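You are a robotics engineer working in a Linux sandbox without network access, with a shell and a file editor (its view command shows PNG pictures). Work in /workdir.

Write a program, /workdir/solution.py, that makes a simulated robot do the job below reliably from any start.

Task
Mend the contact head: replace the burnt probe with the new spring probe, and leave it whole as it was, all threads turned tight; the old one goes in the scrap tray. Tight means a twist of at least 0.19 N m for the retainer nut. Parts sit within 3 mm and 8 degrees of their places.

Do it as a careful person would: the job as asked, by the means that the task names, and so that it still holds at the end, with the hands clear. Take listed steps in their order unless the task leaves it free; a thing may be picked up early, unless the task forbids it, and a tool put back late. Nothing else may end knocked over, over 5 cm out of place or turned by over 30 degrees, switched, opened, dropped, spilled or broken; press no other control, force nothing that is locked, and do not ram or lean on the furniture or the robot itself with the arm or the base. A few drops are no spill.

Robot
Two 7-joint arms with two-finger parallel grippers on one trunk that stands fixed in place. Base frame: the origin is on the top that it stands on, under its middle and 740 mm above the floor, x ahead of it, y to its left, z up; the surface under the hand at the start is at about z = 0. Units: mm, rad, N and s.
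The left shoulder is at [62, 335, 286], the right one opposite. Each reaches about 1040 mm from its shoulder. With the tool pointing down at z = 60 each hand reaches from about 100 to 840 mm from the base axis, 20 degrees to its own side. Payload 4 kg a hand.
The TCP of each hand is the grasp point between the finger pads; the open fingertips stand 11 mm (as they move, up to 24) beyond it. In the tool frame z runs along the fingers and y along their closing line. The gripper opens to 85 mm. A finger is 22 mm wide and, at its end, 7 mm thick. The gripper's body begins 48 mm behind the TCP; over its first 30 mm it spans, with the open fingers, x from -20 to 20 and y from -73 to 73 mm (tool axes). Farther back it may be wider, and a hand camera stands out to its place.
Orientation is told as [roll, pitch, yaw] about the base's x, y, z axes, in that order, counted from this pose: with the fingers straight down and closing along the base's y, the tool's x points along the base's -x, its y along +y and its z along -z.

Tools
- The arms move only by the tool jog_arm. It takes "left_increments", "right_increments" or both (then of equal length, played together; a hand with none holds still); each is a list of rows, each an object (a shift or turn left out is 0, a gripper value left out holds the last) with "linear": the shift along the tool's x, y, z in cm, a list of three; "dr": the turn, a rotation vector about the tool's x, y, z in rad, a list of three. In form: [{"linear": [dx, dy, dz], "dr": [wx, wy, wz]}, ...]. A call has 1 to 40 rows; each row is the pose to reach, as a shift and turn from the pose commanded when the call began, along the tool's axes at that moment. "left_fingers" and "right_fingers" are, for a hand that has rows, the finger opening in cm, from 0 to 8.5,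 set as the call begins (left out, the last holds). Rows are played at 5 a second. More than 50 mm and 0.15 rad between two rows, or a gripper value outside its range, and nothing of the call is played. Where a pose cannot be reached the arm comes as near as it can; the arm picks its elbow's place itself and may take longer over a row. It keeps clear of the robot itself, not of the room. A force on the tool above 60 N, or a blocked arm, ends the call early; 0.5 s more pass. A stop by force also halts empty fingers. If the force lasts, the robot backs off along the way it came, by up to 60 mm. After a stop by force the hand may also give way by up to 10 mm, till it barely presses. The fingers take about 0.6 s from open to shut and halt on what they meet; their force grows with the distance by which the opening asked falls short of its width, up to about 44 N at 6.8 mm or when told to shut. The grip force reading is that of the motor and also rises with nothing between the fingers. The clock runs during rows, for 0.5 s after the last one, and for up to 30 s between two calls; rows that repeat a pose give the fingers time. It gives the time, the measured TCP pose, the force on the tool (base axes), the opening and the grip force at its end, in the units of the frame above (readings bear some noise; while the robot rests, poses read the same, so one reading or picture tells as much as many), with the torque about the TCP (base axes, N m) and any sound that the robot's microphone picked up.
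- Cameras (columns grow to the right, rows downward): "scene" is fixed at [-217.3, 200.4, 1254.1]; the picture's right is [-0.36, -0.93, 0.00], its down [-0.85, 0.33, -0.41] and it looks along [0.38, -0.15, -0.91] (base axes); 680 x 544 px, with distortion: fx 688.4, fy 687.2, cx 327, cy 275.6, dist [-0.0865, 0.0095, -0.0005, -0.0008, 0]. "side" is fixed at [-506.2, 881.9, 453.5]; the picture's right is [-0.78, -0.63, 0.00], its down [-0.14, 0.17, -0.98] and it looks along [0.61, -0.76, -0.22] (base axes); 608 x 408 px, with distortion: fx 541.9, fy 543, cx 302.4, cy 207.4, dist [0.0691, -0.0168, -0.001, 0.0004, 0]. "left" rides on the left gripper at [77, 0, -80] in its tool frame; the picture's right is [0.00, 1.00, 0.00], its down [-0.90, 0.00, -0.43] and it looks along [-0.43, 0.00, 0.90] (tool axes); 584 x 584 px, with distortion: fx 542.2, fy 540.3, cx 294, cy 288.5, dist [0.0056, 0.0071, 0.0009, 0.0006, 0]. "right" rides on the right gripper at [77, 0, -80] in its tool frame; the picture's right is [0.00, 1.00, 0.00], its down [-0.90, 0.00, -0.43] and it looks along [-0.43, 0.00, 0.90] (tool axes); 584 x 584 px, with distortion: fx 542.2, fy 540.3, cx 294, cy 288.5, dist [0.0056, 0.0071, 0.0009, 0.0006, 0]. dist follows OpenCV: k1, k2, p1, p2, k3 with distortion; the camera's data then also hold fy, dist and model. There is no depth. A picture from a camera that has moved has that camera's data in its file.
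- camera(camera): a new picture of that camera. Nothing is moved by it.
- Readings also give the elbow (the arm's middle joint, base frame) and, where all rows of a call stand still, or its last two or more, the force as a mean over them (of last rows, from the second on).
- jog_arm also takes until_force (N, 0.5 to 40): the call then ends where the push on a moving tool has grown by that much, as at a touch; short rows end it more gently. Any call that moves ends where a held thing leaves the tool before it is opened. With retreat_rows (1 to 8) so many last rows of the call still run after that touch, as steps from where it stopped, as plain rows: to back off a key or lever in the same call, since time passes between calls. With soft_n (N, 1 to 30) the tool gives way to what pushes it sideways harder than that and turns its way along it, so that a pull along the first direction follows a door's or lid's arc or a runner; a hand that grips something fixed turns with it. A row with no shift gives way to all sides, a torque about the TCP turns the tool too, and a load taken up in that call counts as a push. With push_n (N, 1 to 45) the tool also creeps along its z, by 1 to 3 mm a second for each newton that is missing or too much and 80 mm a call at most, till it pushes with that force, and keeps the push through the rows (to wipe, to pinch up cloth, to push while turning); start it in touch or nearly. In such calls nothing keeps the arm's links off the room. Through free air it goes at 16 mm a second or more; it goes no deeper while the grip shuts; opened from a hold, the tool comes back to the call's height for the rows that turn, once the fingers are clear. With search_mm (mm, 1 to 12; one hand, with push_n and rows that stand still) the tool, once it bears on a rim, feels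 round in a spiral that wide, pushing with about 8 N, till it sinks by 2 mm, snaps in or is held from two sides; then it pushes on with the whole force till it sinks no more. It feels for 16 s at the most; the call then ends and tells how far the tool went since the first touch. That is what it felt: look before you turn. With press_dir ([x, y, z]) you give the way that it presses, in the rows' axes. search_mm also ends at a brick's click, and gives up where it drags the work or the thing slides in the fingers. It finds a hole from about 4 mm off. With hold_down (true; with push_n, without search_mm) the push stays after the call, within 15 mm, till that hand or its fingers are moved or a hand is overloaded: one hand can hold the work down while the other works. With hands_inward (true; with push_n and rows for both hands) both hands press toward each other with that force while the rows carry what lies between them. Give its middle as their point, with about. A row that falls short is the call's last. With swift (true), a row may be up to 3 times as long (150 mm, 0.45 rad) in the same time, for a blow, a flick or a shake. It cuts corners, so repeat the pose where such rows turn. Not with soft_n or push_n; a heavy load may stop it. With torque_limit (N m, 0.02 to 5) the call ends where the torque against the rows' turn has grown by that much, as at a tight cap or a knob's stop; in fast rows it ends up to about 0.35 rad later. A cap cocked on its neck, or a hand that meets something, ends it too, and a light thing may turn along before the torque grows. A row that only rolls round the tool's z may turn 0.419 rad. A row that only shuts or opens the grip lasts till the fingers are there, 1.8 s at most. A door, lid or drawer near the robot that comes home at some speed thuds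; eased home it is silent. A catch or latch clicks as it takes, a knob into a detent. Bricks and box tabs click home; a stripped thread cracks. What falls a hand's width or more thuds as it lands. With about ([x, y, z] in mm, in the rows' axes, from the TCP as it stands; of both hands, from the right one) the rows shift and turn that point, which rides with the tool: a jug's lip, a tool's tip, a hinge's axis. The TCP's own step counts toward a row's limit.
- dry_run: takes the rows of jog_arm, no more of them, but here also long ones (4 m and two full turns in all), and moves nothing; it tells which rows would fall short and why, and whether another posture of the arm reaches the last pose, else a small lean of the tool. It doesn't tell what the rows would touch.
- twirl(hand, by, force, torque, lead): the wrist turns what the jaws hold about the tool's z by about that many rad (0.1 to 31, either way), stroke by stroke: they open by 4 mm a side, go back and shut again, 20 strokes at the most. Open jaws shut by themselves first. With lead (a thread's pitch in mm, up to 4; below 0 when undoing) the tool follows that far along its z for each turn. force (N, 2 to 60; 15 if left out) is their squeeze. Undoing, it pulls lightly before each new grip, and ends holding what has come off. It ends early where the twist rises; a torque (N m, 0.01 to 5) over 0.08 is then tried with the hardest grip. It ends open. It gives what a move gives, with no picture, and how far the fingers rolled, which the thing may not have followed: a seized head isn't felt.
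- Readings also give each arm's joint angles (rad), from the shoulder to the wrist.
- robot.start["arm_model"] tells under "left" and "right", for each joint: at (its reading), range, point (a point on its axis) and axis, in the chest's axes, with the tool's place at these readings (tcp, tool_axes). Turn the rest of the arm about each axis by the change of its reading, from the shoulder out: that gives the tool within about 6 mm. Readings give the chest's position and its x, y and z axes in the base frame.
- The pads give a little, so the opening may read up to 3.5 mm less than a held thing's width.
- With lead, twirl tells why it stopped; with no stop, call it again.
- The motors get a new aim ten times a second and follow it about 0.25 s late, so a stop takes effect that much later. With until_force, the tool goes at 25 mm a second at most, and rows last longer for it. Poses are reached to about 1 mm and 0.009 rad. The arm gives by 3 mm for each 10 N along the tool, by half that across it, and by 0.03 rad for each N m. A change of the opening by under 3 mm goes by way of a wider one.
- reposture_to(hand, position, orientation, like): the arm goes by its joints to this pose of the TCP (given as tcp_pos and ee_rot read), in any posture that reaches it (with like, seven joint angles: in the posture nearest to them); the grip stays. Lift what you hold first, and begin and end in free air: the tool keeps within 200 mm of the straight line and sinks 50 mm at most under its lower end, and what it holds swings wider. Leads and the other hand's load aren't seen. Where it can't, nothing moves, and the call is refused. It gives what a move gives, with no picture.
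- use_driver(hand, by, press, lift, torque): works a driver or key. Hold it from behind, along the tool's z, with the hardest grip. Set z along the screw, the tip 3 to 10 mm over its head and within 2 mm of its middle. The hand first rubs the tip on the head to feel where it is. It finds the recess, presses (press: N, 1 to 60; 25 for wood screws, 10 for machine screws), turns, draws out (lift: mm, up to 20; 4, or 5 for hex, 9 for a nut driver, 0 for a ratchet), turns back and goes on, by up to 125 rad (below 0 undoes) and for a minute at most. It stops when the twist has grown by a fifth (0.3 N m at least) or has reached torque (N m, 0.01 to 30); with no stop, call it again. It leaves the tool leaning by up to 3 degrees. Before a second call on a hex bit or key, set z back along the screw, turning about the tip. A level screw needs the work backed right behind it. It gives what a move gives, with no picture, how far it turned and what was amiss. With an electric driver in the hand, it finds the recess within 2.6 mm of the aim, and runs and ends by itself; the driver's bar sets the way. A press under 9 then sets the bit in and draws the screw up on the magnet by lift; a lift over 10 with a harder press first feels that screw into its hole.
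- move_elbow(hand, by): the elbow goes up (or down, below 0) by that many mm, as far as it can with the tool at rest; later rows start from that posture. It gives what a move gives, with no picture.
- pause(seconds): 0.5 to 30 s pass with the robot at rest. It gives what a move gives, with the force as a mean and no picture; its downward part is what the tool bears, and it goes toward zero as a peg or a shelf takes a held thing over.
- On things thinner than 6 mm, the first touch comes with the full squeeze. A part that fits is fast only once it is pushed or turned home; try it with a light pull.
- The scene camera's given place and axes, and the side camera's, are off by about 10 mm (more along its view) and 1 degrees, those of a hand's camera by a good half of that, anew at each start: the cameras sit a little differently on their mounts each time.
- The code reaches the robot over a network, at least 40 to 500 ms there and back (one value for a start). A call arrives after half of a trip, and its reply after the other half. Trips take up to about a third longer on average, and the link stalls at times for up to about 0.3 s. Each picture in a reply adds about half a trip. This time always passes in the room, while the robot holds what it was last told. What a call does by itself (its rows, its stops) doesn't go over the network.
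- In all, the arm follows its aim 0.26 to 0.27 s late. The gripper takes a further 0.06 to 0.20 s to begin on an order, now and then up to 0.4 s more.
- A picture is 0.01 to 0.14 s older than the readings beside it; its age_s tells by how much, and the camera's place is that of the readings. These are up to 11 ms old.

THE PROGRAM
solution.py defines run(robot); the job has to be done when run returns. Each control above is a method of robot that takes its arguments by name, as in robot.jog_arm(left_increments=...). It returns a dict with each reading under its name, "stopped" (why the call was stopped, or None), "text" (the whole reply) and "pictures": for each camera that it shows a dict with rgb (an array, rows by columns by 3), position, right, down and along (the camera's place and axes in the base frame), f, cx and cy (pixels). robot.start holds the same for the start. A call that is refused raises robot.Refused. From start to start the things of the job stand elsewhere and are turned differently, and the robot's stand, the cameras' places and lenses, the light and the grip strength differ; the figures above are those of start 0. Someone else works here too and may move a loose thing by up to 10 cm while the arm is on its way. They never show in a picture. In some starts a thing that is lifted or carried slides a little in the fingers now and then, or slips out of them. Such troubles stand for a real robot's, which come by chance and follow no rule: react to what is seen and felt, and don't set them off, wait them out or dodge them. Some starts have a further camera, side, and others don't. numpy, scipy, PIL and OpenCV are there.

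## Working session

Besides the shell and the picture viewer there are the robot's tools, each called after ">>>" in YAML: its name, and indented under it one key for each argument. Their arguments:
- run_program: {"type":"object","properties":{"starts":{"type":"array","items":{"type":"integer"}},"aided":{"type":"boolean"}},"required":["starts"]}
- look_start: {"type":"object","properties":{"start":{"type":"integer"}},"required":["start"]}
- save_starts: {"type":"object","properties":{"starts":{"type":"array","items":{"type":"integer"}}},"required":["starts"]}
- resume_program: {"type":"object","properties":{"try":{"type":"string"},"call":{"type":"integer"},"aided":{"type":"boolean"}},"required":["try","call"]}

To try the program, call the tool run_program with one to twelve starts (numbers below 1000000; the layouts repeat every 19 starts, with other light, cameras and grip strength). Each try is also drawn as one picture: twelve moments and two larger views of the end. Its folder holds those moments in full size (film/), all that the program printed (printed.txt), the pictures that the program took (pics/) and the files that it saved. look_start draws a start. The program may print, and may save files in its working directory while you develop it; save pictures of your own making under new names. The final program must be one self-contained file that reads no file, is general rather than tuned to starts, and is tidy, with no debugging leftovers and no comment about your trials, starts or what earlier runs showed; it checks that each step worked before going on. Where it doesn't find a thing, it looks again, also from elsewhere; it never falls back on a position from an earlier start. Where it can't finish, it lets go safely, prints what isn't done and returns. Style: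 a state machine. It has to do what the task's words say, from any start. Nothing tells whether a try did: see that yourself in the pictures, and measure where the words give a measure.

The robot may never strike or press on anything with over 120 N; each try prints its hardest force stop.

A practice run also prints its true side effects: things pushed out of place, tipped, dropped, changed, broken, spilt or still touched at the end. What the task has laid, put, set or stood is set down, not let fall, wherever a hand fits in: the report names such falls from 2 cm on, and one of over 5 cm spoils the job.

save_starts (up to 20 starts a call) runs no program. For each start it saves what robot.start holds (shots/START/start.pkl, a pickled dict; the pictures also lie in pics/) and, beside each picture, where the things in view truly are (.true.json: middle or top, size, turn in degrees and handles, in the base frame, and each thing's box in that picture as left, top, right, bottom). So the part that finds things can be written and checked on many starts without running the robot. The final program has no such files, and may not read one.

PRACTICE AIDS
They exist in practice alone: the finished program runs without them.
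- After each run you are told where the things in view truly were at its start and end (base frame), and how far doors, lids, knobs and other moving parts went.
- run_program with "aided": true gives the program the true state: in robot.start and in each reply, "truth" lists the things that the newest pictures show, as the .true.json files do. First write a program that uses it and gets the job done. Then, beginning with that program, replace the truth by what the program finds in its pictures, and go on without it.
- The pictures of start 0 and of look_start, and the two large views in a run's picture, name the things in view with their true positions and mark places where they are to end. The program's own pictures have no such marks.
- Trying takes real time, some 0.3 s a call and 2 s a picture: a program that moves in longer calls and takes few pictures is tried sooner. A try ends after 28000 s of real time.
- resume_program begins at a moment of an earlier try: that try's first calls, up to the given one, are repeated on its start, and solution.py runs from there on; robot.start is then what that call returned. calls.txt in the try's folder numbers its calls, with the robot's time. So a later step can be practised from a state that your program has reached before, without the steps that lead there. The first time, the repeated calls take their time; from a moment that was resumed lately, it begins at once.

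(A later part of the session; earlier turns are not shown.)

```bash
cd /workdir && cat src/g_place.py
```

```text
# ---------------------------------------------------------------- the workplace

GOOD_SCORE = {HEAD: 0.6, LEAFLET: 0.6, TRAY: 0.6, BLOCK: 0.7, NEW: 0.5}
WORTH_A_LOOK = {GUARD: 0.25, NUT: 0.25, RETAINER: 0.3, OLD: 0.03, NEW: 0.03}
GOOD_MATCH = {GUARD: 0.3, NUT: 0.35, RETAINER: 0.5, OLD: 0.3, NEW: 0.2}


class Workplace:
    """What is known of the bench, and the moves and looks that build on it."""

    def __init__(self, robot):
        self.robot = robot
        self.arm, self.idle = Arm(robot, 'right'), Arm(robot, 'left')
        self.where = {}          # the pose of each thing that is not in the hand
        self.overviews = []      # views that show which parts of the bench are bare
        self.ends = None         # how far the bench is known to reach either way along the head
        self.load = None         # the part in the hand,
        self.grip = None         # its pose in the tool frame
        self.span = None         # and its width between the pads

    # Moving about

    def robot_solids(self):
        return TRUNK + arm_solids(self.arm, True) + arm_solids(self.idle, False)

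    def walls(self):
        """Solids for the walls that may stand behind the leaflet and beyond the known ends of the bench."""
        if HEAD not in self.where:
            return []
        head = self.where[HEAD]
        middles = [(end + 2000 * np.sign(end), 0) for end in self.ends]
        if LEAFLET in self.where:
            behind = moved(inverse(head) @ self.where[LEAFLET], [0, 220, 0])[1]
            middles.append((0, behind + 2000 * np.sign(behind)))
        return [(head @ frame(*middle), np.full(3, 2000), 0.0) for middle in middles]

    def measure_bench(self):
        """Put the bench's ends beyond the head, the working arm and all the mat that the overviews show."""
        head, ticks = self.where[HEAD], np.arange(-1500, 1501, 20)
        arm = moved(inverse(head), [self.arm.shoulder, self.arm.home[:3]])[:, 0]
        reached = np.r_[-420, 420, arm - 160, arm + 160]
        if self.overviews:
            bare = self.bare(moved(head, lattice(ticks, range(-300, 301, 20), [0])))
            reached = np.r_[reached, ticks[bare.reshape(len(ticks), -1).sum(1) > 4]]
        self.ends = reached.min(), reached.max()

    def solids(self, skip=()):
        return self.robot_solids() + self.walls() + [
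            solid for shape, pose in self.where.items() if shape not in skip for solid in shape.solids(pose)]

    def balls(self, opening=None):
        if self.load:
            return np.r_[hand_balls(self.span), load_balls(self.load, self.grip)]
        return hand_balls(self.arm.opening if opening is None else opening)

    def room(self, stances, balls, skip=()):
        """The least gap at each stance; far below zero where it is out of reach."""
        slack = self.arm.links(stances)[2]
        return np.where(slack > 0, clearance(self.arm, stances, balls, self.solids(skip)), 1000 * slack - 500)

    def awkwardness(self, stances):
        """How far each stance is from a relaxed wrist and from the hand's present heading."""
        twist = wrap(stances[..., 3] - self.arm.azimuth(stances))
        return (np.abs(twist) + 0.5 * np.abs(twist + self.arm.roll_sense * self.arm.joints[6])
                + 4 * np.maximum(0, 0.3 - self.arm.links(stances)[2]))

    def go_low(self, goal, opening, margin):
        """Go to a stance by a way among the things on the bench; gives whether the hand got there."""
        arm, balls, solids = self.arm, self.balls(opening), self.solids() + [BENCH]
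        for ways in arm.routes(goal):
            ways = ways[arm.can_follow(ways)]
            clear = ways[clearance(arm, ways, balls, solids).min(1) > margin]
            if len(clear):
                way = clear[0]
                arm.follow([[stance_of(arm.aim), way[0]], way[:CROSSING], way[CROSSING:]],
                           25 if self.load else 40, opening=opening)
                arm.keep_elbow_up()
                return arm.is_at(goal)
        return False

    def go_high(self, goal, opening, margin):
        """The like by a way over everything, on which the arm takes up a new posture."""
        arm, balls = self.arm, self.balls(opening)
        height = OVER_ALL + max(0.0, (balls[:, 2] + balls[:, 3]).max() - 35)
        over = raised(goal, max(0.0, height - goal[2]))
        if self.room(np.linspace(over, goal, 12), balls).min() <= margin or gaps(over[:3], self.walls()) < 150:
            return False
        arm.rise(height)
        if arm.stance[2] > height - 20 and arm.reposture(tool_poses(over), arm.posture(over)):
            arm.line(goal, opening=opening)
        return arm.is_at(goal)

    def travel(self, stances, opening=None):
        """Go to one of these stances, an early one if it can be got to; gives its index.

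        A load is carried low if at all possible. An empty hand whose wrist has flipped over goes high to mend that.
        """
        indices = [index for index in (0, 1, 2, 4, 8, 20, 60) if index < len(stances)]
        tries = list(itertools.product(indices, (14, 4), (self.go_low, self.go_high)))
        if self.load or self.arm.joints[5] < 0:
            tries.sort(key=lambda item: item[2] == (self.go_high if self.load else self.go_low))
        for index, margin, go in tries:
            if self.room(stances[index], self.balls(opening)) > margin and go(stances[index], opening, margin):
                return index
        raise NoWay()

    # Looking

    def viewpoints(self, target, distance, headings, tilt):
        """Stances from which the camera has the target in the middle of its picture."""
        stances = np.array([[0, 0, 0, heading, tilt] for heading in headings], float)
        cameras = tool_poses(stances) @ self.arm.mount
        stances[:, :3] = target - cameras[:, :3, 2] * distance - cameras[:, :3, 3]
        return stances

    def look_from(self, stances):
        """A view from the first of these stances that has room; None if none has."""
        opening = None if self.load else WIDE_OPEN
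        try:
            self.travel(stances[self.room(stances, self.balls(opening)) > 15][:3], opening)
        except NoWay:
            return None
        return self.arm.look()

    def overview(self, target):
        """A view of a place on the bench from high over it."""
        headings = self.arm.azimuth(target) + np.array([0, 0.5, -0.5, 1, -1, 1.5, -1.5, 2, -2])
        stances = np.concatenate([self.viewpoints(np.r_[target[:2], 0], 440, headings, tilt)
                                  for tilt in (0.44, 0.2, 0.0, 0.7)])
        view = self.look_from(stances[stances[:, 2] > OVER_ALL - 20])
        self.overviews += [view] if view else []
        if HEAD in self.where:
            self.measure_bench()
        return view

    def look_round(self, target, distance):
        """Views of a place from four sides."""
        views = []
        for side in (-1.95, -0.65, 0.65, 1.95):
            headings = self.arm.azimuth(target) + side + np.array([0, 0.35, -0.35])
            kinds = (-0.15, 0), (0.1, 0), (0.44, 40), (-0.15, 150), (0.2, 150)
            views.append(self.look_from(np.concatenate([self.viewpoints(target, distance + more, headings, tilt)
                                                        for tilt, more in kinds])))
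        return [view for view in views if view]

    def sweep(self, start, radius=800):
        """Overviews of the bench round a point, the nearest first, each with the place that it looks at."""
        places = np.r_[[start * [1, 1, 0]], lattice(range(-20, 901, 230), range(-750, 501, 250), [0])]
        distances = length(places - places[0])
        for index in ranked(distances, distances < radius):
            view = (index == 0 or gaps(places[index], self.walls()) > 60) and self.overview(places[index])
            if view:
                yield view, places[index]

    def others(self, shape):
        return [piece for other, pose in self.where.items() if other is not shape for piece in other.at(pose)]

    def spot(self, shape, views, centre, radius):
        """Note where a shape stands upright on the bench in these views; gives whether it does."""
        hiding = self.others(shape)
        yaws = [0.0] if shape.round else np.arange(0, np.pi, 0.1)
        pose, score = search(views, plain_marks(shape), centre, radius, 2.5 if shape.round else 5, yaws, hiding)
        if score < GOOD_SCORE[shape]:
            return False
        pose, share = refine(shape, pose, views, hiding)
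        if share > 0.35:
            self.where[shape] = pose
        return share > 0.35

    def find_tray(self):
        start = self.where.get(TRAY, self.where[HEAD])[:3, 3]
        if not any(self.spot(TRAY, [view], place, 280) for view, place in self.sweep(start)):
            raise Trouble('the scrap tray is not to be seen', weight=8)

    def sighting(self, part, views, centre, radius, ruled_out=()):
        """What these views say about a part within a radius of a place."""
        alike = [hull(solid) for solid in self.robot_solids()]
        alike += [moved(self.where[shape], piece) for shape, pieces in LOOKALIKES[part].items()
                  if shape in self.where for piece in pieces]
        return Sighting(part, views, centre, radius, [*alike, *ruled_out], self.others(part))

    def confirm(self, part):
        """Check from where the hand is that an upright part stands where it should, and correct its pose."""
        view, pose = self.arm.look(), self.where[part]
        if part is GUARD:
            sighting = self.sighting(part, [view], pose[:3, 3], 130)
            fit = sighting.improve(pose[None], 6)[0]
            there = sighting.match(fit) > 0.4 and length(fit[:2, 3] - pose[:2, 3]) < 8
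        else:
            eye = view.camera[:2, 3]
            hiding = [piece for piece in self.others(part) if part is NUT or piece[:, 2].max() > 35
                      and length(piece[:, :2].mean(0) - eye) < length(pose[:2, 3] - eye)]
            fit, share = refine(part, pose, [view], hiding)
            there = share > 0.5
            self.where[part] = fit if there else pose
        if not there:
            raise Trouble(f'the {part.name} is not where it should be')

    def on_bench(self, part):
        return bool(moved(self.where[part], part.corners)[:, 2].min() < 2.5)

    def head_hint(self):
        """The head as a place at which a part may be, with a radius and the views of it."""
        head = self.where[HEAD][:3, 3]
        return head, 130, self.look_round(head + [0, 0, 50], 300)

    def hints(self, part, last):
        """The like for each place at which a part that was last known at a point seems to be."""
        radius, ruled_out = part.size.max() / 2 + 55, []
        for index, (view, place) in enumerate(self.sweep(last)):
            for _ in range(2):
                sighting = self.sighting(part, [view], place, 330, ruled_out)
                pose = max(sighting.at_rest(), key=lambda found: found[1])[0]
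                if sighting.match(pose) < WORTH_A_LOOK[part]:
                    break
                middle = moved(pose, part.middle)
                views = self.look_round(middle, 330 if radius > 100 else 250)
                if views:
                    yield middle, radius, [view] + views
                ruled_out.append(drum(radius - 50, 0, part.size[2], *middle[:2]))
            if index == 0 and length(last[:2] - self.where[HEAD][:2, 3]) < 180:
                centre, reach, views = self.head_hint()
                yield centre, reach, [view] + views

    def locate(self, part, seats, felt_on_head=False):
        """Find a part wherever and however it lies, which may be at one of the seats; gives the sighting."""
        seats = [self.where[part]] * self.on_bench(part) + seats
        last = self.where.pop(part)
        try:
            for centre, radius, views in [self.head_hint()] if felt_on_head else self.hints(part, moved(last, part.middle)):
                sighting = self.sighting(part, views, centre, radius)
                pose = sighting.best_pose(seats, self.solids())
                if sighting.match(pose) > (0 if felt_on_head else GOOD_MATCH[part]):
                    last = part.likeness(pose, last if part is GUARD else frame(yaw=yaw_of(last)))
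                    return sighting
            raise Trouble(f'the {part.name} is not to be seen', weight=8)
        finally:
            self.where[part] = last

    def bare(self, points):
        """Whether some overview shows bare bench at each of these points."""
        return np.max([sample(cv2.blur(view.colour('bench'), (5, 5)) * view.open_to_view(), view.project(points))
                       for view in self.overviews], axis=0) > 0.6

    def line_of_sight(self, stances, target, skip):
        """How far other things keep from the hand camera's line through a target down to the bench."""
        eyes = (tool_poses(stances) @ self.arm.mount)[..., :3, 3]
        ground = eyes + (target - eyes) * (eyes[..., 2] / (eyes[..., 2] - np.asarray(target)[..., 2]))[..., None]
        return gaps(np.linspace(eyes, ground, 16), self.solids(skip)).min(0)
```

```bash
cd /workdir && cat src/h_hand.py
```

```text
# ---------------------------------------------------------------- handling parts

HOVER = 70.0     # the height over a grasp from which a part is looked at
SLIDE = 9.0      # how far a part may have slid down in the fingers
PITCH = 1.25     # of the nut's thread


def upright_grasps(part, pose, count, tilt=0.0):
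    """So many stances, spread evenly round an upright part, that put the pads on it."""
    stances = np.array([[*pose[:3, 3], yaw_of(pose) + turn, tilt] for turn in np.arange(count) * 2 * np.pi / count])
    stances[:, 2] += part.tips + 11 * abs(np.sin(tilt)) + 6 * np.cos(tilt)
    stances[:, :3] -= (finger_tip(part.width) - 6) * tool_poses(stances)[:, :3, 2]
    return stances


def pokes(points, headings, tilts):
    """Stances that put the shut fingers' ends over these points, with their lowest corner at the points' heights."""
    stances = np.c_[points, headings, tilts]
    stances[:, :3] -= finger_tip(0) * tool_poses(stances)[:, :3, 2]
    stances[:, 2] += points[:, 2] - tip_height(tool_poses(stances), 0)
    return stances


class Handler(Workplace):
    """Picks parts up, carries them and sets them down, and checks each of these."""

    def __init__(self, robot):
        super().__init__(robot)
        self.on_head = set()
        self.socket = 0.0                            # where along the head the burnt probe sits
        self.shunned = collections.deque(maxlen=3)   # places on the bench that have lately proved unfit for a part
        self.fumbles = 0                             # troubles since the fingers last got hold of a part

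    def seat(self, part, turn=0.0):
        return self.where[HEAD] @ frame(self.socket if part in (OLD, NEW) else 0, 0, SEATS[part], turn)

    def mount(self, part, top=None):
        """Note that a part sits on the head, with its top at its proper height or at this one."""
        self.where[part] = self.seat(part)
        if top:
            self.where[part][2, 3] = top - part.size[2]
        self.on_head.add(part)

    def head_top(self):
        return max(piece[:, 2].max() for shape in (HEAD, *self.on_head) for piece in shape.at(self.where[shape]))

    def feel_top(self, pose, point, below=12):
        """The height at which the shut fingers meet something near a point of a part; lower than it if they don't."""
        headings, tilts, _ = lattice(yaw_of(pose) + np.arange(4) * np.pi / 2, (0, 0.45, -0.45), [0]).T
        stances = pokes(np.tile(moved(pose, point), (len(tilts), 1)), headings, tilts)
        stances = stances[ranked(self.awkwardness(stances) + 30 * np.abs(tilts),
                                 self.arm.links(np.array([stances, raised(stances, HOVER)]))[2].min(0) > 0)]
        stance = stances[self.travel(raised(stances, HOVER), 0)]
        self.arm.feel_for(stance[2], below)
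        height = moved(pose, point)[2] + self.arm.stance[2] - stance[2]
        self.arm.line(raised(stance, HOVER), 15)
        return height

    def feel_guard_on_head(self):
        """The heights felt over the two ends of the guard's seat."""
        return np.array([self.feel_top(self.seat(GUARD), [x, 0, GUARD.size[2]]) for x in (-50, 50)])

    # Taking

    def grasps(self, part, tilt=0.0):
        """The stances with room that put the pads on an upright part, the easiest first."""
        pose, mounted = self.where[part], part in self.on_head
        stances = upright_grasps(part, pose, 24 if part is NUT or part.round and not mounted else 2, tilt)
        skip = [HEAD, *self.on_head] if mounted else [part]
        room = self.room(np.linspace(stances, raised(stances, HOVER), 4), hand_balls(part.opening), skip).min(0)
        sight = self.line_of_sight(raised(stances, HOVER), moved(pose, part.middle), skip)
        cost = self.awkwardness(stances) + 0.4 * np.maximum(0, 15 - room) + 0.15 * np.maximum(0, 15 - sight)
        if not part.round:
            cost += 2 * self.awkwardness(stance_of(self.seat(part) @ inverse(pose) @ tool_poses(stances)))
        return stances[ranked(cost, room > 2)]

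    def take(self, part, tilt=0.0):
        """Take an upright part off the head or the bench."""
        stances = self.grasps(part, tilt)
        stance = stances[self.travel(raised(stances, HOVER), part.opening)]
        if part not in self.on_head:
            before = self.where[part]
            self.confirm(part)
            stance[:2] += self.where[part][:2, 3] - before[:2, 3]
            stance[3] += 0 if part.round else wrap(yaw_of(self.where[part]) - yaw_of(before))
        self.reach_down(part, stance)
        screwed = part is NUT and part in self.on_head
        if screwed:
            self.unscrew()
        self.close_on(part)
        self.draw_out()
        if screwed:
            self.arm.unwind()

    def reach_down(self, part, stance):
        """Bring the open fingers from over a part down round it."""
        self.arm.line(raised(stance, HOVER), 5)
        self.arm.trim(raised(stance, HOVER))
        if self.arm.feel_down(stance[2], 6, 5):
            raise Trouble(f'the fingers met something over the {part.name}')
        self.arm.trim(stance)

    def nut_lifts(self):
        """Whether the nut between the fingers follows a light pull; if it does not, it is let go."""
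        arm, level = self.arm, stance_of(self.arm.aim)
        arm.fingers(0)
        if not arm.lift(8, 1, until_force=4):
            return True
        arm.line(level, 2)
        arm.fingers(NUT.width + 10)
        return False

    def unscrew(self):
        """Turn the nut between the fingers till it is off its thread."""
        arm, pose = self.arm, self.where[NUT]
        gripped = arm.stance[2] - pose[2, 3]
        for _ in range(10):
            if pose[2, 3] < NUT_ON_STUD - 1 or not self.nut_lifts():
                arm.twirl(by=-31, force=25, lead=-PITCH)
            pose[2, 3] = arm.stance[2] - gripped
            if arm.width < NUT.width + 3:
                return
        raise Trouble('the nut does not come off its thread', weight=4)

    def close_on(self, part):
        self.arm.fingers(0)
        grip, axis = part.pinched(inverse(self.arm.pose) @ self.where[part])
        if abs(self.arm.width - part.size[axis]) > 3.5:
            raise Trouble(f'the fingers did not close on the {part.name}')
        self.load, self.grip, self.span, self.fumbles = part, grip, part.size[axis], 0
        self.on_head.discard(part)
        del self.where[part]

    def load_pose(self):
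        return self.arm.pose @ self.grip

    def holding(self):
        return self.arm.width > self.span - 4

    def check_hold(self):
        if not self.holding():
            raise Trouble(f'the {self.load.name} has left the fingers')

    def draw_out(self):
        """Lift the load straight up, clear of the head if it is at the head; let it be if it sticks."""
        part, corners = self.load, moved(self.load_pose(), self.load.corners)
        at_head = gaps(moved(self.load_pose(), part.filling) * [1, 1, 0], HEAD.solids(self.where[HEAD])).min() < 5
        rise = max(6.0, (self.head_top() + 4 if at_head else 16) - corners[:, 2].min())
        if self.arm.lift(rise, 4, until_force=20):
            self.release(8)
            raise Trouble(f'the {part.name} does not come free')
        self.arm.lift(14, 10)
        self.check_hold()

    # Setting down

    def holds_for(self, poses):
        """The stances that bring the load to these poses."""
        return stance_of(poses @ inverse(self.grip))

    def bring_over(self, poses, height):
        """Carry the load to this height over the first of these poses that can be got to; gives that pose."""
        pose = poses[self.travel(raised(self.holds_for(poses), height))]
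        self.check_hold()
        return pose

    def release(self, by):
        part, self.load = self.load, None
        self.where[part] = self.load_pose()
        self.arm.fingers(min(WIDE_OPEN, self.span + by))

    def let_go(self):
        """Open the fingers on a load that rests, and leave it upward."""
        self.release(FINGER_PLAY)
        self.arm.lift(HOVER, 15)

    def set_down(self, pose):
        """Lower the load from over a pose on a level surface till it rests there, and leave it."""
        part, stance = self.load, self.holds_for(pose)
        touched = self.arm.feel_for(stance[2], 25)
        self.check_hold()
        early = self.arm.stance[2] - stance[2]
        if not touched or early > SLIDE:
            self.shunned.append(pose[:3, 3])
            self.grip = inverse(self.arm.pose) @ frame(z=-np.clip(early, -20, 20)) @ self.load_pose()
            raise Trouble(f'the {part.name} did not come to rest where it should')
        reached = self.load_pose()
        self.let_go()
        self.where[part] = frame(yaw=yaw_of(reached @ inverse(pose))) @ pose
        self.where[part][:2, 3] = reached[:2, 3]

    def remoteness(self, places):
        """How hard it is for an upright hand to look and work over each of these places."""
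        stances = np.array([np.c_[places + [0, 0, 150], self.arm.azimuth(places) + twist, np.zeros(len(places))]
                            for twist in (-1.6, 0, 1.6)])
        room = clearance(self.arm, stances, hand_balls(WIDE_OPEN), self.robot_solids()).min(0)
        return 2 * np.maximum(0, 60 - room) + 500 * np.maximum(0, 0.3 - self.arm.links(stances)[2].min(0))

    def parking_places(self, rest):
        """Poses like this one on bare bench near the head where the load is in nothing's way, the best first."""
        part, head = self.load, self.where[HEAD]
        ticks = np.arange(-396, 397, 18)
        places = moved(head, lattice(ticks, ticks, [0]))
        for place in self.shunned:
            places = places[length(places[:, :2] - place[:2]) > 50]
        turns = [frame(yaw=self.arm.stance[3] - self.holds_for(rest)[3] + yaw) @ rest for yaw in np.arange(8) * np.pi / 4]
        poses = np.tile(turns, (len(places), 1, 1))
        poses[:, :3, 3] += np.repeat(places, len(turns), axis=0)
        ring = np.r_[outer_points(part.at(rest), 12), inner_points(part.at(rest)) * [1, 1, 0]]
        stances, rings = self.holds_for(poses), carried(poses @ inverse(rest), ring)
        apart = gaps(rings, TRUNK + [solid for shape, pose in self.where.items() for solid in shape.solids(pose)]).min(-1)
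        if NEW in self.where and NEW not in self.on_head:
            apart = np.minimum(apart, gaps(rings, NEW.solids(self.where[NEW])).min(-1) - 30)
        slack = self.arm.links(np.array([stances, raised(stances, HOVER)]))[2].min(0)
        cost = (np.repeat(length(places - head[:3, 3]) + self.remoteness(places), len(turns))
                + 25 * self.awkwardness(stances) + 4 * np.maximum(0, 45 - apart) + 300 * np.maximum(0, 0.5 - slack))

        best = ranked(cost, (apart > 12) & (slack > 0))[:3000]
        poses, stances, bare = poses[best], stances[best], self.bare(rings[best]).all(-1)
        room = self.room(np.linspace(stances, raised(stances, HOVER), 3), hand_balls(self.span + FINGER_PLAY)).min(0)
        sight = self.line_of_sight(raised(stances, HOVER), poses[:, :3, 3] * [1, 1, 0], ())
        return poses[ranked(cost[best] + 4 * (np.maximum(0, 40 - room) + np.maximum(0, 30 - sight)), bare & (room > 16))]

    def put_on_head(self, turns, rest):
        """Lower the load onto the head, turned by one of these angles; its underside has to sink to the height rest."""
        arm, part = self.arm, self.load
        seats = np.array([self.seat(part, turn) for turn in turns])
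        seats[:, 2, 3] = rest
        cost = self.awkwardness(self.holds_for(seats)) + (0 if part.round else 10 * np.asarray(turns))
        over = self.head_top() + 8 - rest
        stance = self.holds_for(self.bring_over(seats[np.argsort(cost)], over + 10))
        arm.line(raised(stance, over), 5)
        arm.trim(raised(stance, over))
        arm.snapped = False
        for attempt in range(4):
            if attempt:
                arm.play([arm.aim] * 3, push_n=8, search_mm=4)
            touched = arm.feel_down(stance[2] - 6, 5)
            self.check_hold()
            if not touched:
                break
            if part is not GUARD and arm.stance[2] < stance[2] + SLIDE:
                return
            if part is GUARD and (arm.snapped or arm.stance[2] < stance[2] + 4.5):
                arm.feel_down(stance[2] - 10, 20, 1)
                return
        raise Trouble(f'the {part.name} does not go into its place')
```

```bash
cd /workdir && cat src/i_keep.py
```

```text
# ---------------------------------------------------------------- retrieving parts that have fallen or moved

PUSHES = 8000   # how many random pushes are weighed for one that is made


def landings(part, grips, span):
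    """A part's rests, the nearest to upright first, and for each grip and rest the gap that stays under the hand."""
    rests = np.array([part.turned(rest, spin) for rest in part.rests for spin in (0, np.pi)])
    tools = rests @ inverse(grips)[..., None, :, :]
    return rests, np.where(np.abs(stance_of(tools)[..., 4]) < 0.92, bench_gap(tools, span), -999)


class Retriever(Handler):
    """Finds a part that is not where it should be and stands it up again, in several turns if need be."""

    def __init__(self, robot):
        super().__init__(robot)
        self.random = np.random.default_rng(0)

    def find(self, part):
        """Find out where and how a part lies, and whether it sits on the head; gives whether that is sure."""
        seat, felt = self.seat(part), False
        self.on_head.discard(part)
        if part is GUARD and length(moved(self.where[part], part.middle)[:2] - seat[:2, 3]) < 90:
            last = self.where.pop(part)
            try:
                tops = self.feel_guard_on_head()
            finally:
                self.where[part] = last
            over = tops - SEATS[part] - part.size[2]
            if np.all(np.abs(over - 3) < 6):
                self.mount(part, tops.mean())
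                return True
            felt = over.max() > -6
        seats = {GUARD: [], NUT: [seat, seat @ frame(z=NUT_ON_STUD - SEATS[NUT])]}.get(part, [seat])
        sighting = self.locate(part, seats, felt)
        pose = self.where[part]
        offset = inverse(seat) @ pose
        if length(offset[:2, 3]) < 4 and abs(offset[2, 3]) < 12 and offset[2, 2] > 0.98:
            self.mount(part, self.feel_top(seat, [0, 0, 28]) if part is NUT else None)
        elif part is GUARD and np.abs(pose[2, 1:3]).max() > 0.98 and self.on_bench(part):
            with contextlib.suppress(NoWay):
                return self.feel_how_guard_rests(sighting)
        return True

    def feel_how_guard_rests(self, sighting):
        """Pictures of the clear guard leave it open which side is up; gives whether its height tells."""
        (upright, _), _, (on_side, _), _ = sighting.at_rest(self.solids([GUARD]))
        _, wide, high = GUARD.size
        top = self.feel_top(upright, [0, 0, high], high - wide + 10)
        if abs(top - wide) < 3:
            self.where[GUARD] = GUARD.likeness(on_side, self.where[GUARD])
        elif abs(top - high) < 3 or top < wide:
            self.where[GUARD] = GUARD.turned(upright, roll=np.pi * (top < wide))
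        else:
            return False
        return True

    def in_tray(self, part):
        middle = moved(inverse(self.where[TRAY]) @ self.where[part], part.middle)
        return bool(np.all(np.abs(middle) < [57, 42, 32]))

    def stands_free(self, part):
        """Whether a part stands upright on the bench with room to grasp it; if so, its pose is set level."""
        pose = self.where[part]
        if pose[2, 2] < 0.99 or not self.on_bench(part):
            return False
        self.where[part] = frame(*moved(pose, part.middle)[:2], 0, yaw_of(pose))
        return len(self.grasps(part)) > 0

    def pinches_at(self, part, pose, heading):
        """Random pinches at one heading that clear the bench: their stances, their costs and the part's width in them.

        The cost tells above all how far from upright the part can then be set down.
        """
        count, level = 1200, tool_poses([*moved(pose, part.middle), heading, 0])
        grip, axis = part.pinched(inverse(level) @ pose)
        squared, span = level @ grip, part.size[axis]
        holds, tip = moved(squared, part.holds[axis]), finger_tip(span)
        stances = np.c_[self.random.choice(holds, count), np.full(count, heading), self.random.uniform(-0.9, 1.15, count)]
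        pads = self.random.uniform([-9, 0, tip - 28], [9, 0, tip], (count, 3))
        stances[:, :3] -= np.einsum('nij,nj->ni', tool_poses(stances)[:, :3, :3], pads)
        stances[:, 2] += np.maximum(0, 1.8 - tip_height(tool_poses(stances), span))
        tools = tool_poses(stances)

        x, _, z = np.moveaxis(carried(inverse(tools), holds), -1, 0)
        contact = np.clip(np.minimum.reduce([11 - np.abs(x), tip - z, z - tip + 36]), 0, 4).sum(1)
        x, _, z = np.moveaxis(carried(inverse(tools), moved(squared, part.filling)), -1, 0)
        in_palm = ((np.abs(x) < 20) & (z < tip - 40)).any(1)
        gap = landings(part, inverse(tools) @ squared, span)[1]
        rank = (gap > 1.5).argmax(1)
        gap = gap[np.arange(count), rank]
        cost = 100 * (rank // 2) + 30 / np.sqrt(1 + contact) + np.maximum(0, 5 - gap)
        best = ranked(cost, (contact > 4) & ~in_palm & (gap > 1.5) & (bench_gap(tools, span) > 1.5))
        return stances[best], cost[best], span

    def pinches(self, part, pose):
        """The like for each heading from which a part at this pose can be pinched."""
        if part.round and abs(pose[2, 2]) > 0.95:
            headings = np.arange(16) * np.pi / 8
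        else:
            headings = [np.arctan2(pose[0, axis], -pose[1, axis]) + turn
                        for axis in (1, 2) if abs(pose[2, axis]) < 0.6 for turn in (0, np.pi)]
        return [self.pinches_at(part, pose, heading) for heading in headings]

    def best_pinches(self, part):
        """The stances, the best first, and the opening of the best set of pinches that have room where a part lies."""
        pose, choice = self.where[part], (np.inf, [], 0)
        plays = (FINGER_PLAY, 10) if self.on_bench(part) else (2 * FINGER_PLAY, FINGER_PLAY, 10)
        for (stances, cost, span), play in itertools.product(self.pinches(part, pose), plays):
            opening, cost = min(WIDE_OPEN, span + play), cost + self.awkwardness(stances) + 0.3 * (plays[0] - play)
            ways = np.linspace(stances, raised(stances, HOVER), 5)
            room = np.minimum(self.room(ways, hand_balls(opening), [part]).min(0), self.room(stances, hand_balls(span), [part]))
            own = clearance(self.arm, ways, hand_balls(opening), part.solids(pose)).min(0)
            cost += 0.5 * np.maximum(0, 12 - room)
            best = ranked(cost, (room > 1.5) & (own > 0))
            if len(best) and cost[best[0]] < choice[0]:
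                choice = cost[best[0]], stances[best], opening
        return choice[1:]

    def sequels(self, part, rest):
        """Some of the stances that would bring a part on from a rest."""
        if rest[2, 2] > 0.99:
            return upright_grasps(part, rest, 12 if part.round else 2)
        stances, cost = (np.concatenate(column) for column in list(zip(*self.pinches(part, rest)))[:2])
        return self.random.choice(stances[cost < cost.min() + 15], 24)

    def put_aside(self):
        """Set the load down on free bench as near to upright as the grip allows, with room for taking it again."""
        part = self.load
        rests, gap = landings(part, self.grip, self.span)
        for rest in rests[gap >= min(0.0, gap.max())]:
            places = self.parking_places(rest)
            if len(places):
                stances = stance_of((places @ inverse(rest))[:, None] @ tool_poses(self.sequels(part, rest)))
                room = self.room(np.array([stances, raised(stances, HOVER)]), hand_balls(part.opening)).min(0)
                fit = np.minimum(((room > 14) & (self.arm.links(stances)[2] > 0.1)).mean(1), 0.2)
                return self.set_down(self.bring_over(places[np.argsort(-fit, kind='stable')], 50))
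        raise Trouble(f'there is no bare place for the {part.name}')

    def tumble(self, part):
        """Pinch a part as it lies and put it aside; gives whether there was a pinch for it."""
        stances, opening = self.best_pinches(part)
        if len(stances):
            self.shunned.append(moved(self.where[part], part.middle))
            self.reach_down(part, stances[self.travel(raised(stances, HOVER), opening)])
            self.close_on(part)
            self.draw_out()
            self.put_aside()
        return len(stances) > 0

    def push(self, part, points, angles):
        """Push a part with the shut fingers at one of these points, each in its direction; gives whether one had room.

        A long push that leads to open bench in easy reach is the best.
        """
        count, balls, filling = len(points), hand_balls(0), moved(self.where[part], part.filling[::3])
        touches = pokes(np.maximum(points, [-np.inf, -np.inf, 2]), self.random.uniform(0, 2 * np.pi, count),
                        self.random.choice([0, 0, -0.4, 0.4, 0.7], count))
        ways = np.c_[np.cos(angles), np.sin(angles), np.zeros((count, 3))]
        run_ups, depths = self.random.uniform(15, 60, count), self.random.choice([10, 25], count)
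        starts, ends = touches - ways * run_ups[:, None], touches + ways * depths[:, None]
        room = np.minimum(self.room(np.linspace(starts, raised(starts, HOVER), 5), balls).min(0) - 3,
                          self.room(np.linspace(starts, ends, 8), balls, [part]).min(0))
        solids = self.solids([part])
        freedom = sum(np.minimum(gaps(filling + ways[:, None, :3] * shift, solids).min(1), 30) for shift in (8, 20, 40))
        middle = filling.mean(0)
        outward = np.sign(length(middle[:2] - self.arm.shoulder[:2]) - 500) * np.cos(angles - self.arm.azimuth(middle))
        cost = 3 * self.awkwardness(starts) + 20 * np.abs(starts[:, 4]) + 0.2 * run_ups - 2 * depths + 8 * outward - freedom
        best = ranked(cost, room > 2)
        if len(best):
            index = best[self.travel(raised(starts[best], HOVER), 0)]
            self.reach_down(part, starts[index])
            self.arm.line(ends[index], 4, until_force=8)
            self.arm.lift(HOVER, 10)
        return len(best) > 0

    def nudge(self, part):
        """Push a part a little way; gives whether there was room for it."""
        points = self.random.choice(moved(self.where[part], part.filling), PUSHES)
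        return self.push(part, points + self.random.uniform([-5, -5, -12], [5, 5, -4], (PUSHES, 3)),
                         self.random.uniform(0, 2 * np.pi, PUSHES))

    def topple(self, part):
        """Push the retainer over if it stands on its edge; gives whether it does and there was room for that."""
        pose = self.where[part]
        if part is not RETAINER or abs(pose[2, 1]) < 0.98 or not self.on_bench(part):
            return False
        points = moved(pose, part.middle + np.outer(self.random.uniform(-25, 25, PUSHES), [1, 0, 0])) + [0, 0, 7]
        return self.push(part, points, yaw_of(pose) + self.random.choice([-np.pi / 2, np.pi / 2], PUSHES))

    def make_room(self, part):
        """Put aside another part that stands close by this one; gives whether there was one."""
        filling = moved(self.where[part], part.filling)
        for other in (GUARD, NUT, RETAINER):
            close = other not in (part, *self.on_head) and gaps(filling, other.solids(self.where[other])).min() < 35
            if close and self.find(other) and self.stands_free(other):
                self.shunned.append(self.where[other][:3, 3])
                self.take(other)
                self.put_aside()
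                return True
        return False

    def free_hand(self):
        """End up with an empty hand over everything."""
        arm = self.arm
        arm.settle()
        arm.aim = tool_poses(arm.stance)
        if self.load and self.holding():
            self.draw_out()
            self.put_aside()
        else:
            if self.load:
                self.where[self.load], self.load = self.load_pose(), None
            arm.fingers(min(WIDE_OPEN, arm.width + 8))
        arm.rise(220)

    def try_remedies(self, part, remedies):
        """Apply the first of these remedies for which there is room and a way; gives whether there was one."""
        for remedy in remedies:
            try:
                if remedy(part):
                    return True
            except NoWay:
                if self.load:
                    raise
        return False

    def retrieve(self, part, blocked):
        """Find a part and get it to where it can be taken, unless it is the burnt probe and lies in the tray.

        A part to which the way was blocked is moved in any case, and one that stays a riddle is nudged first.
        """
        riddle = self.fumbles % 3 == 0 and self.fumbles > 0
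        for _ in range(8):
            riddle |= not self.find(part)
            if part in self.on_head or part is OLD and self.in_tray(part):
                return
            if self.stands_free(part) and not (riddle or blocked):
                return
            if not self.try_remedies(part, [self.nudge] * riddle + [self.topple, self.tumble, self.make_room, self.nudge]):
                break
            riddle = blocked = False
            self.arm.rise(220)
        raise Trouble(f'the {part.name} cannot be stood up', weight=4)
```

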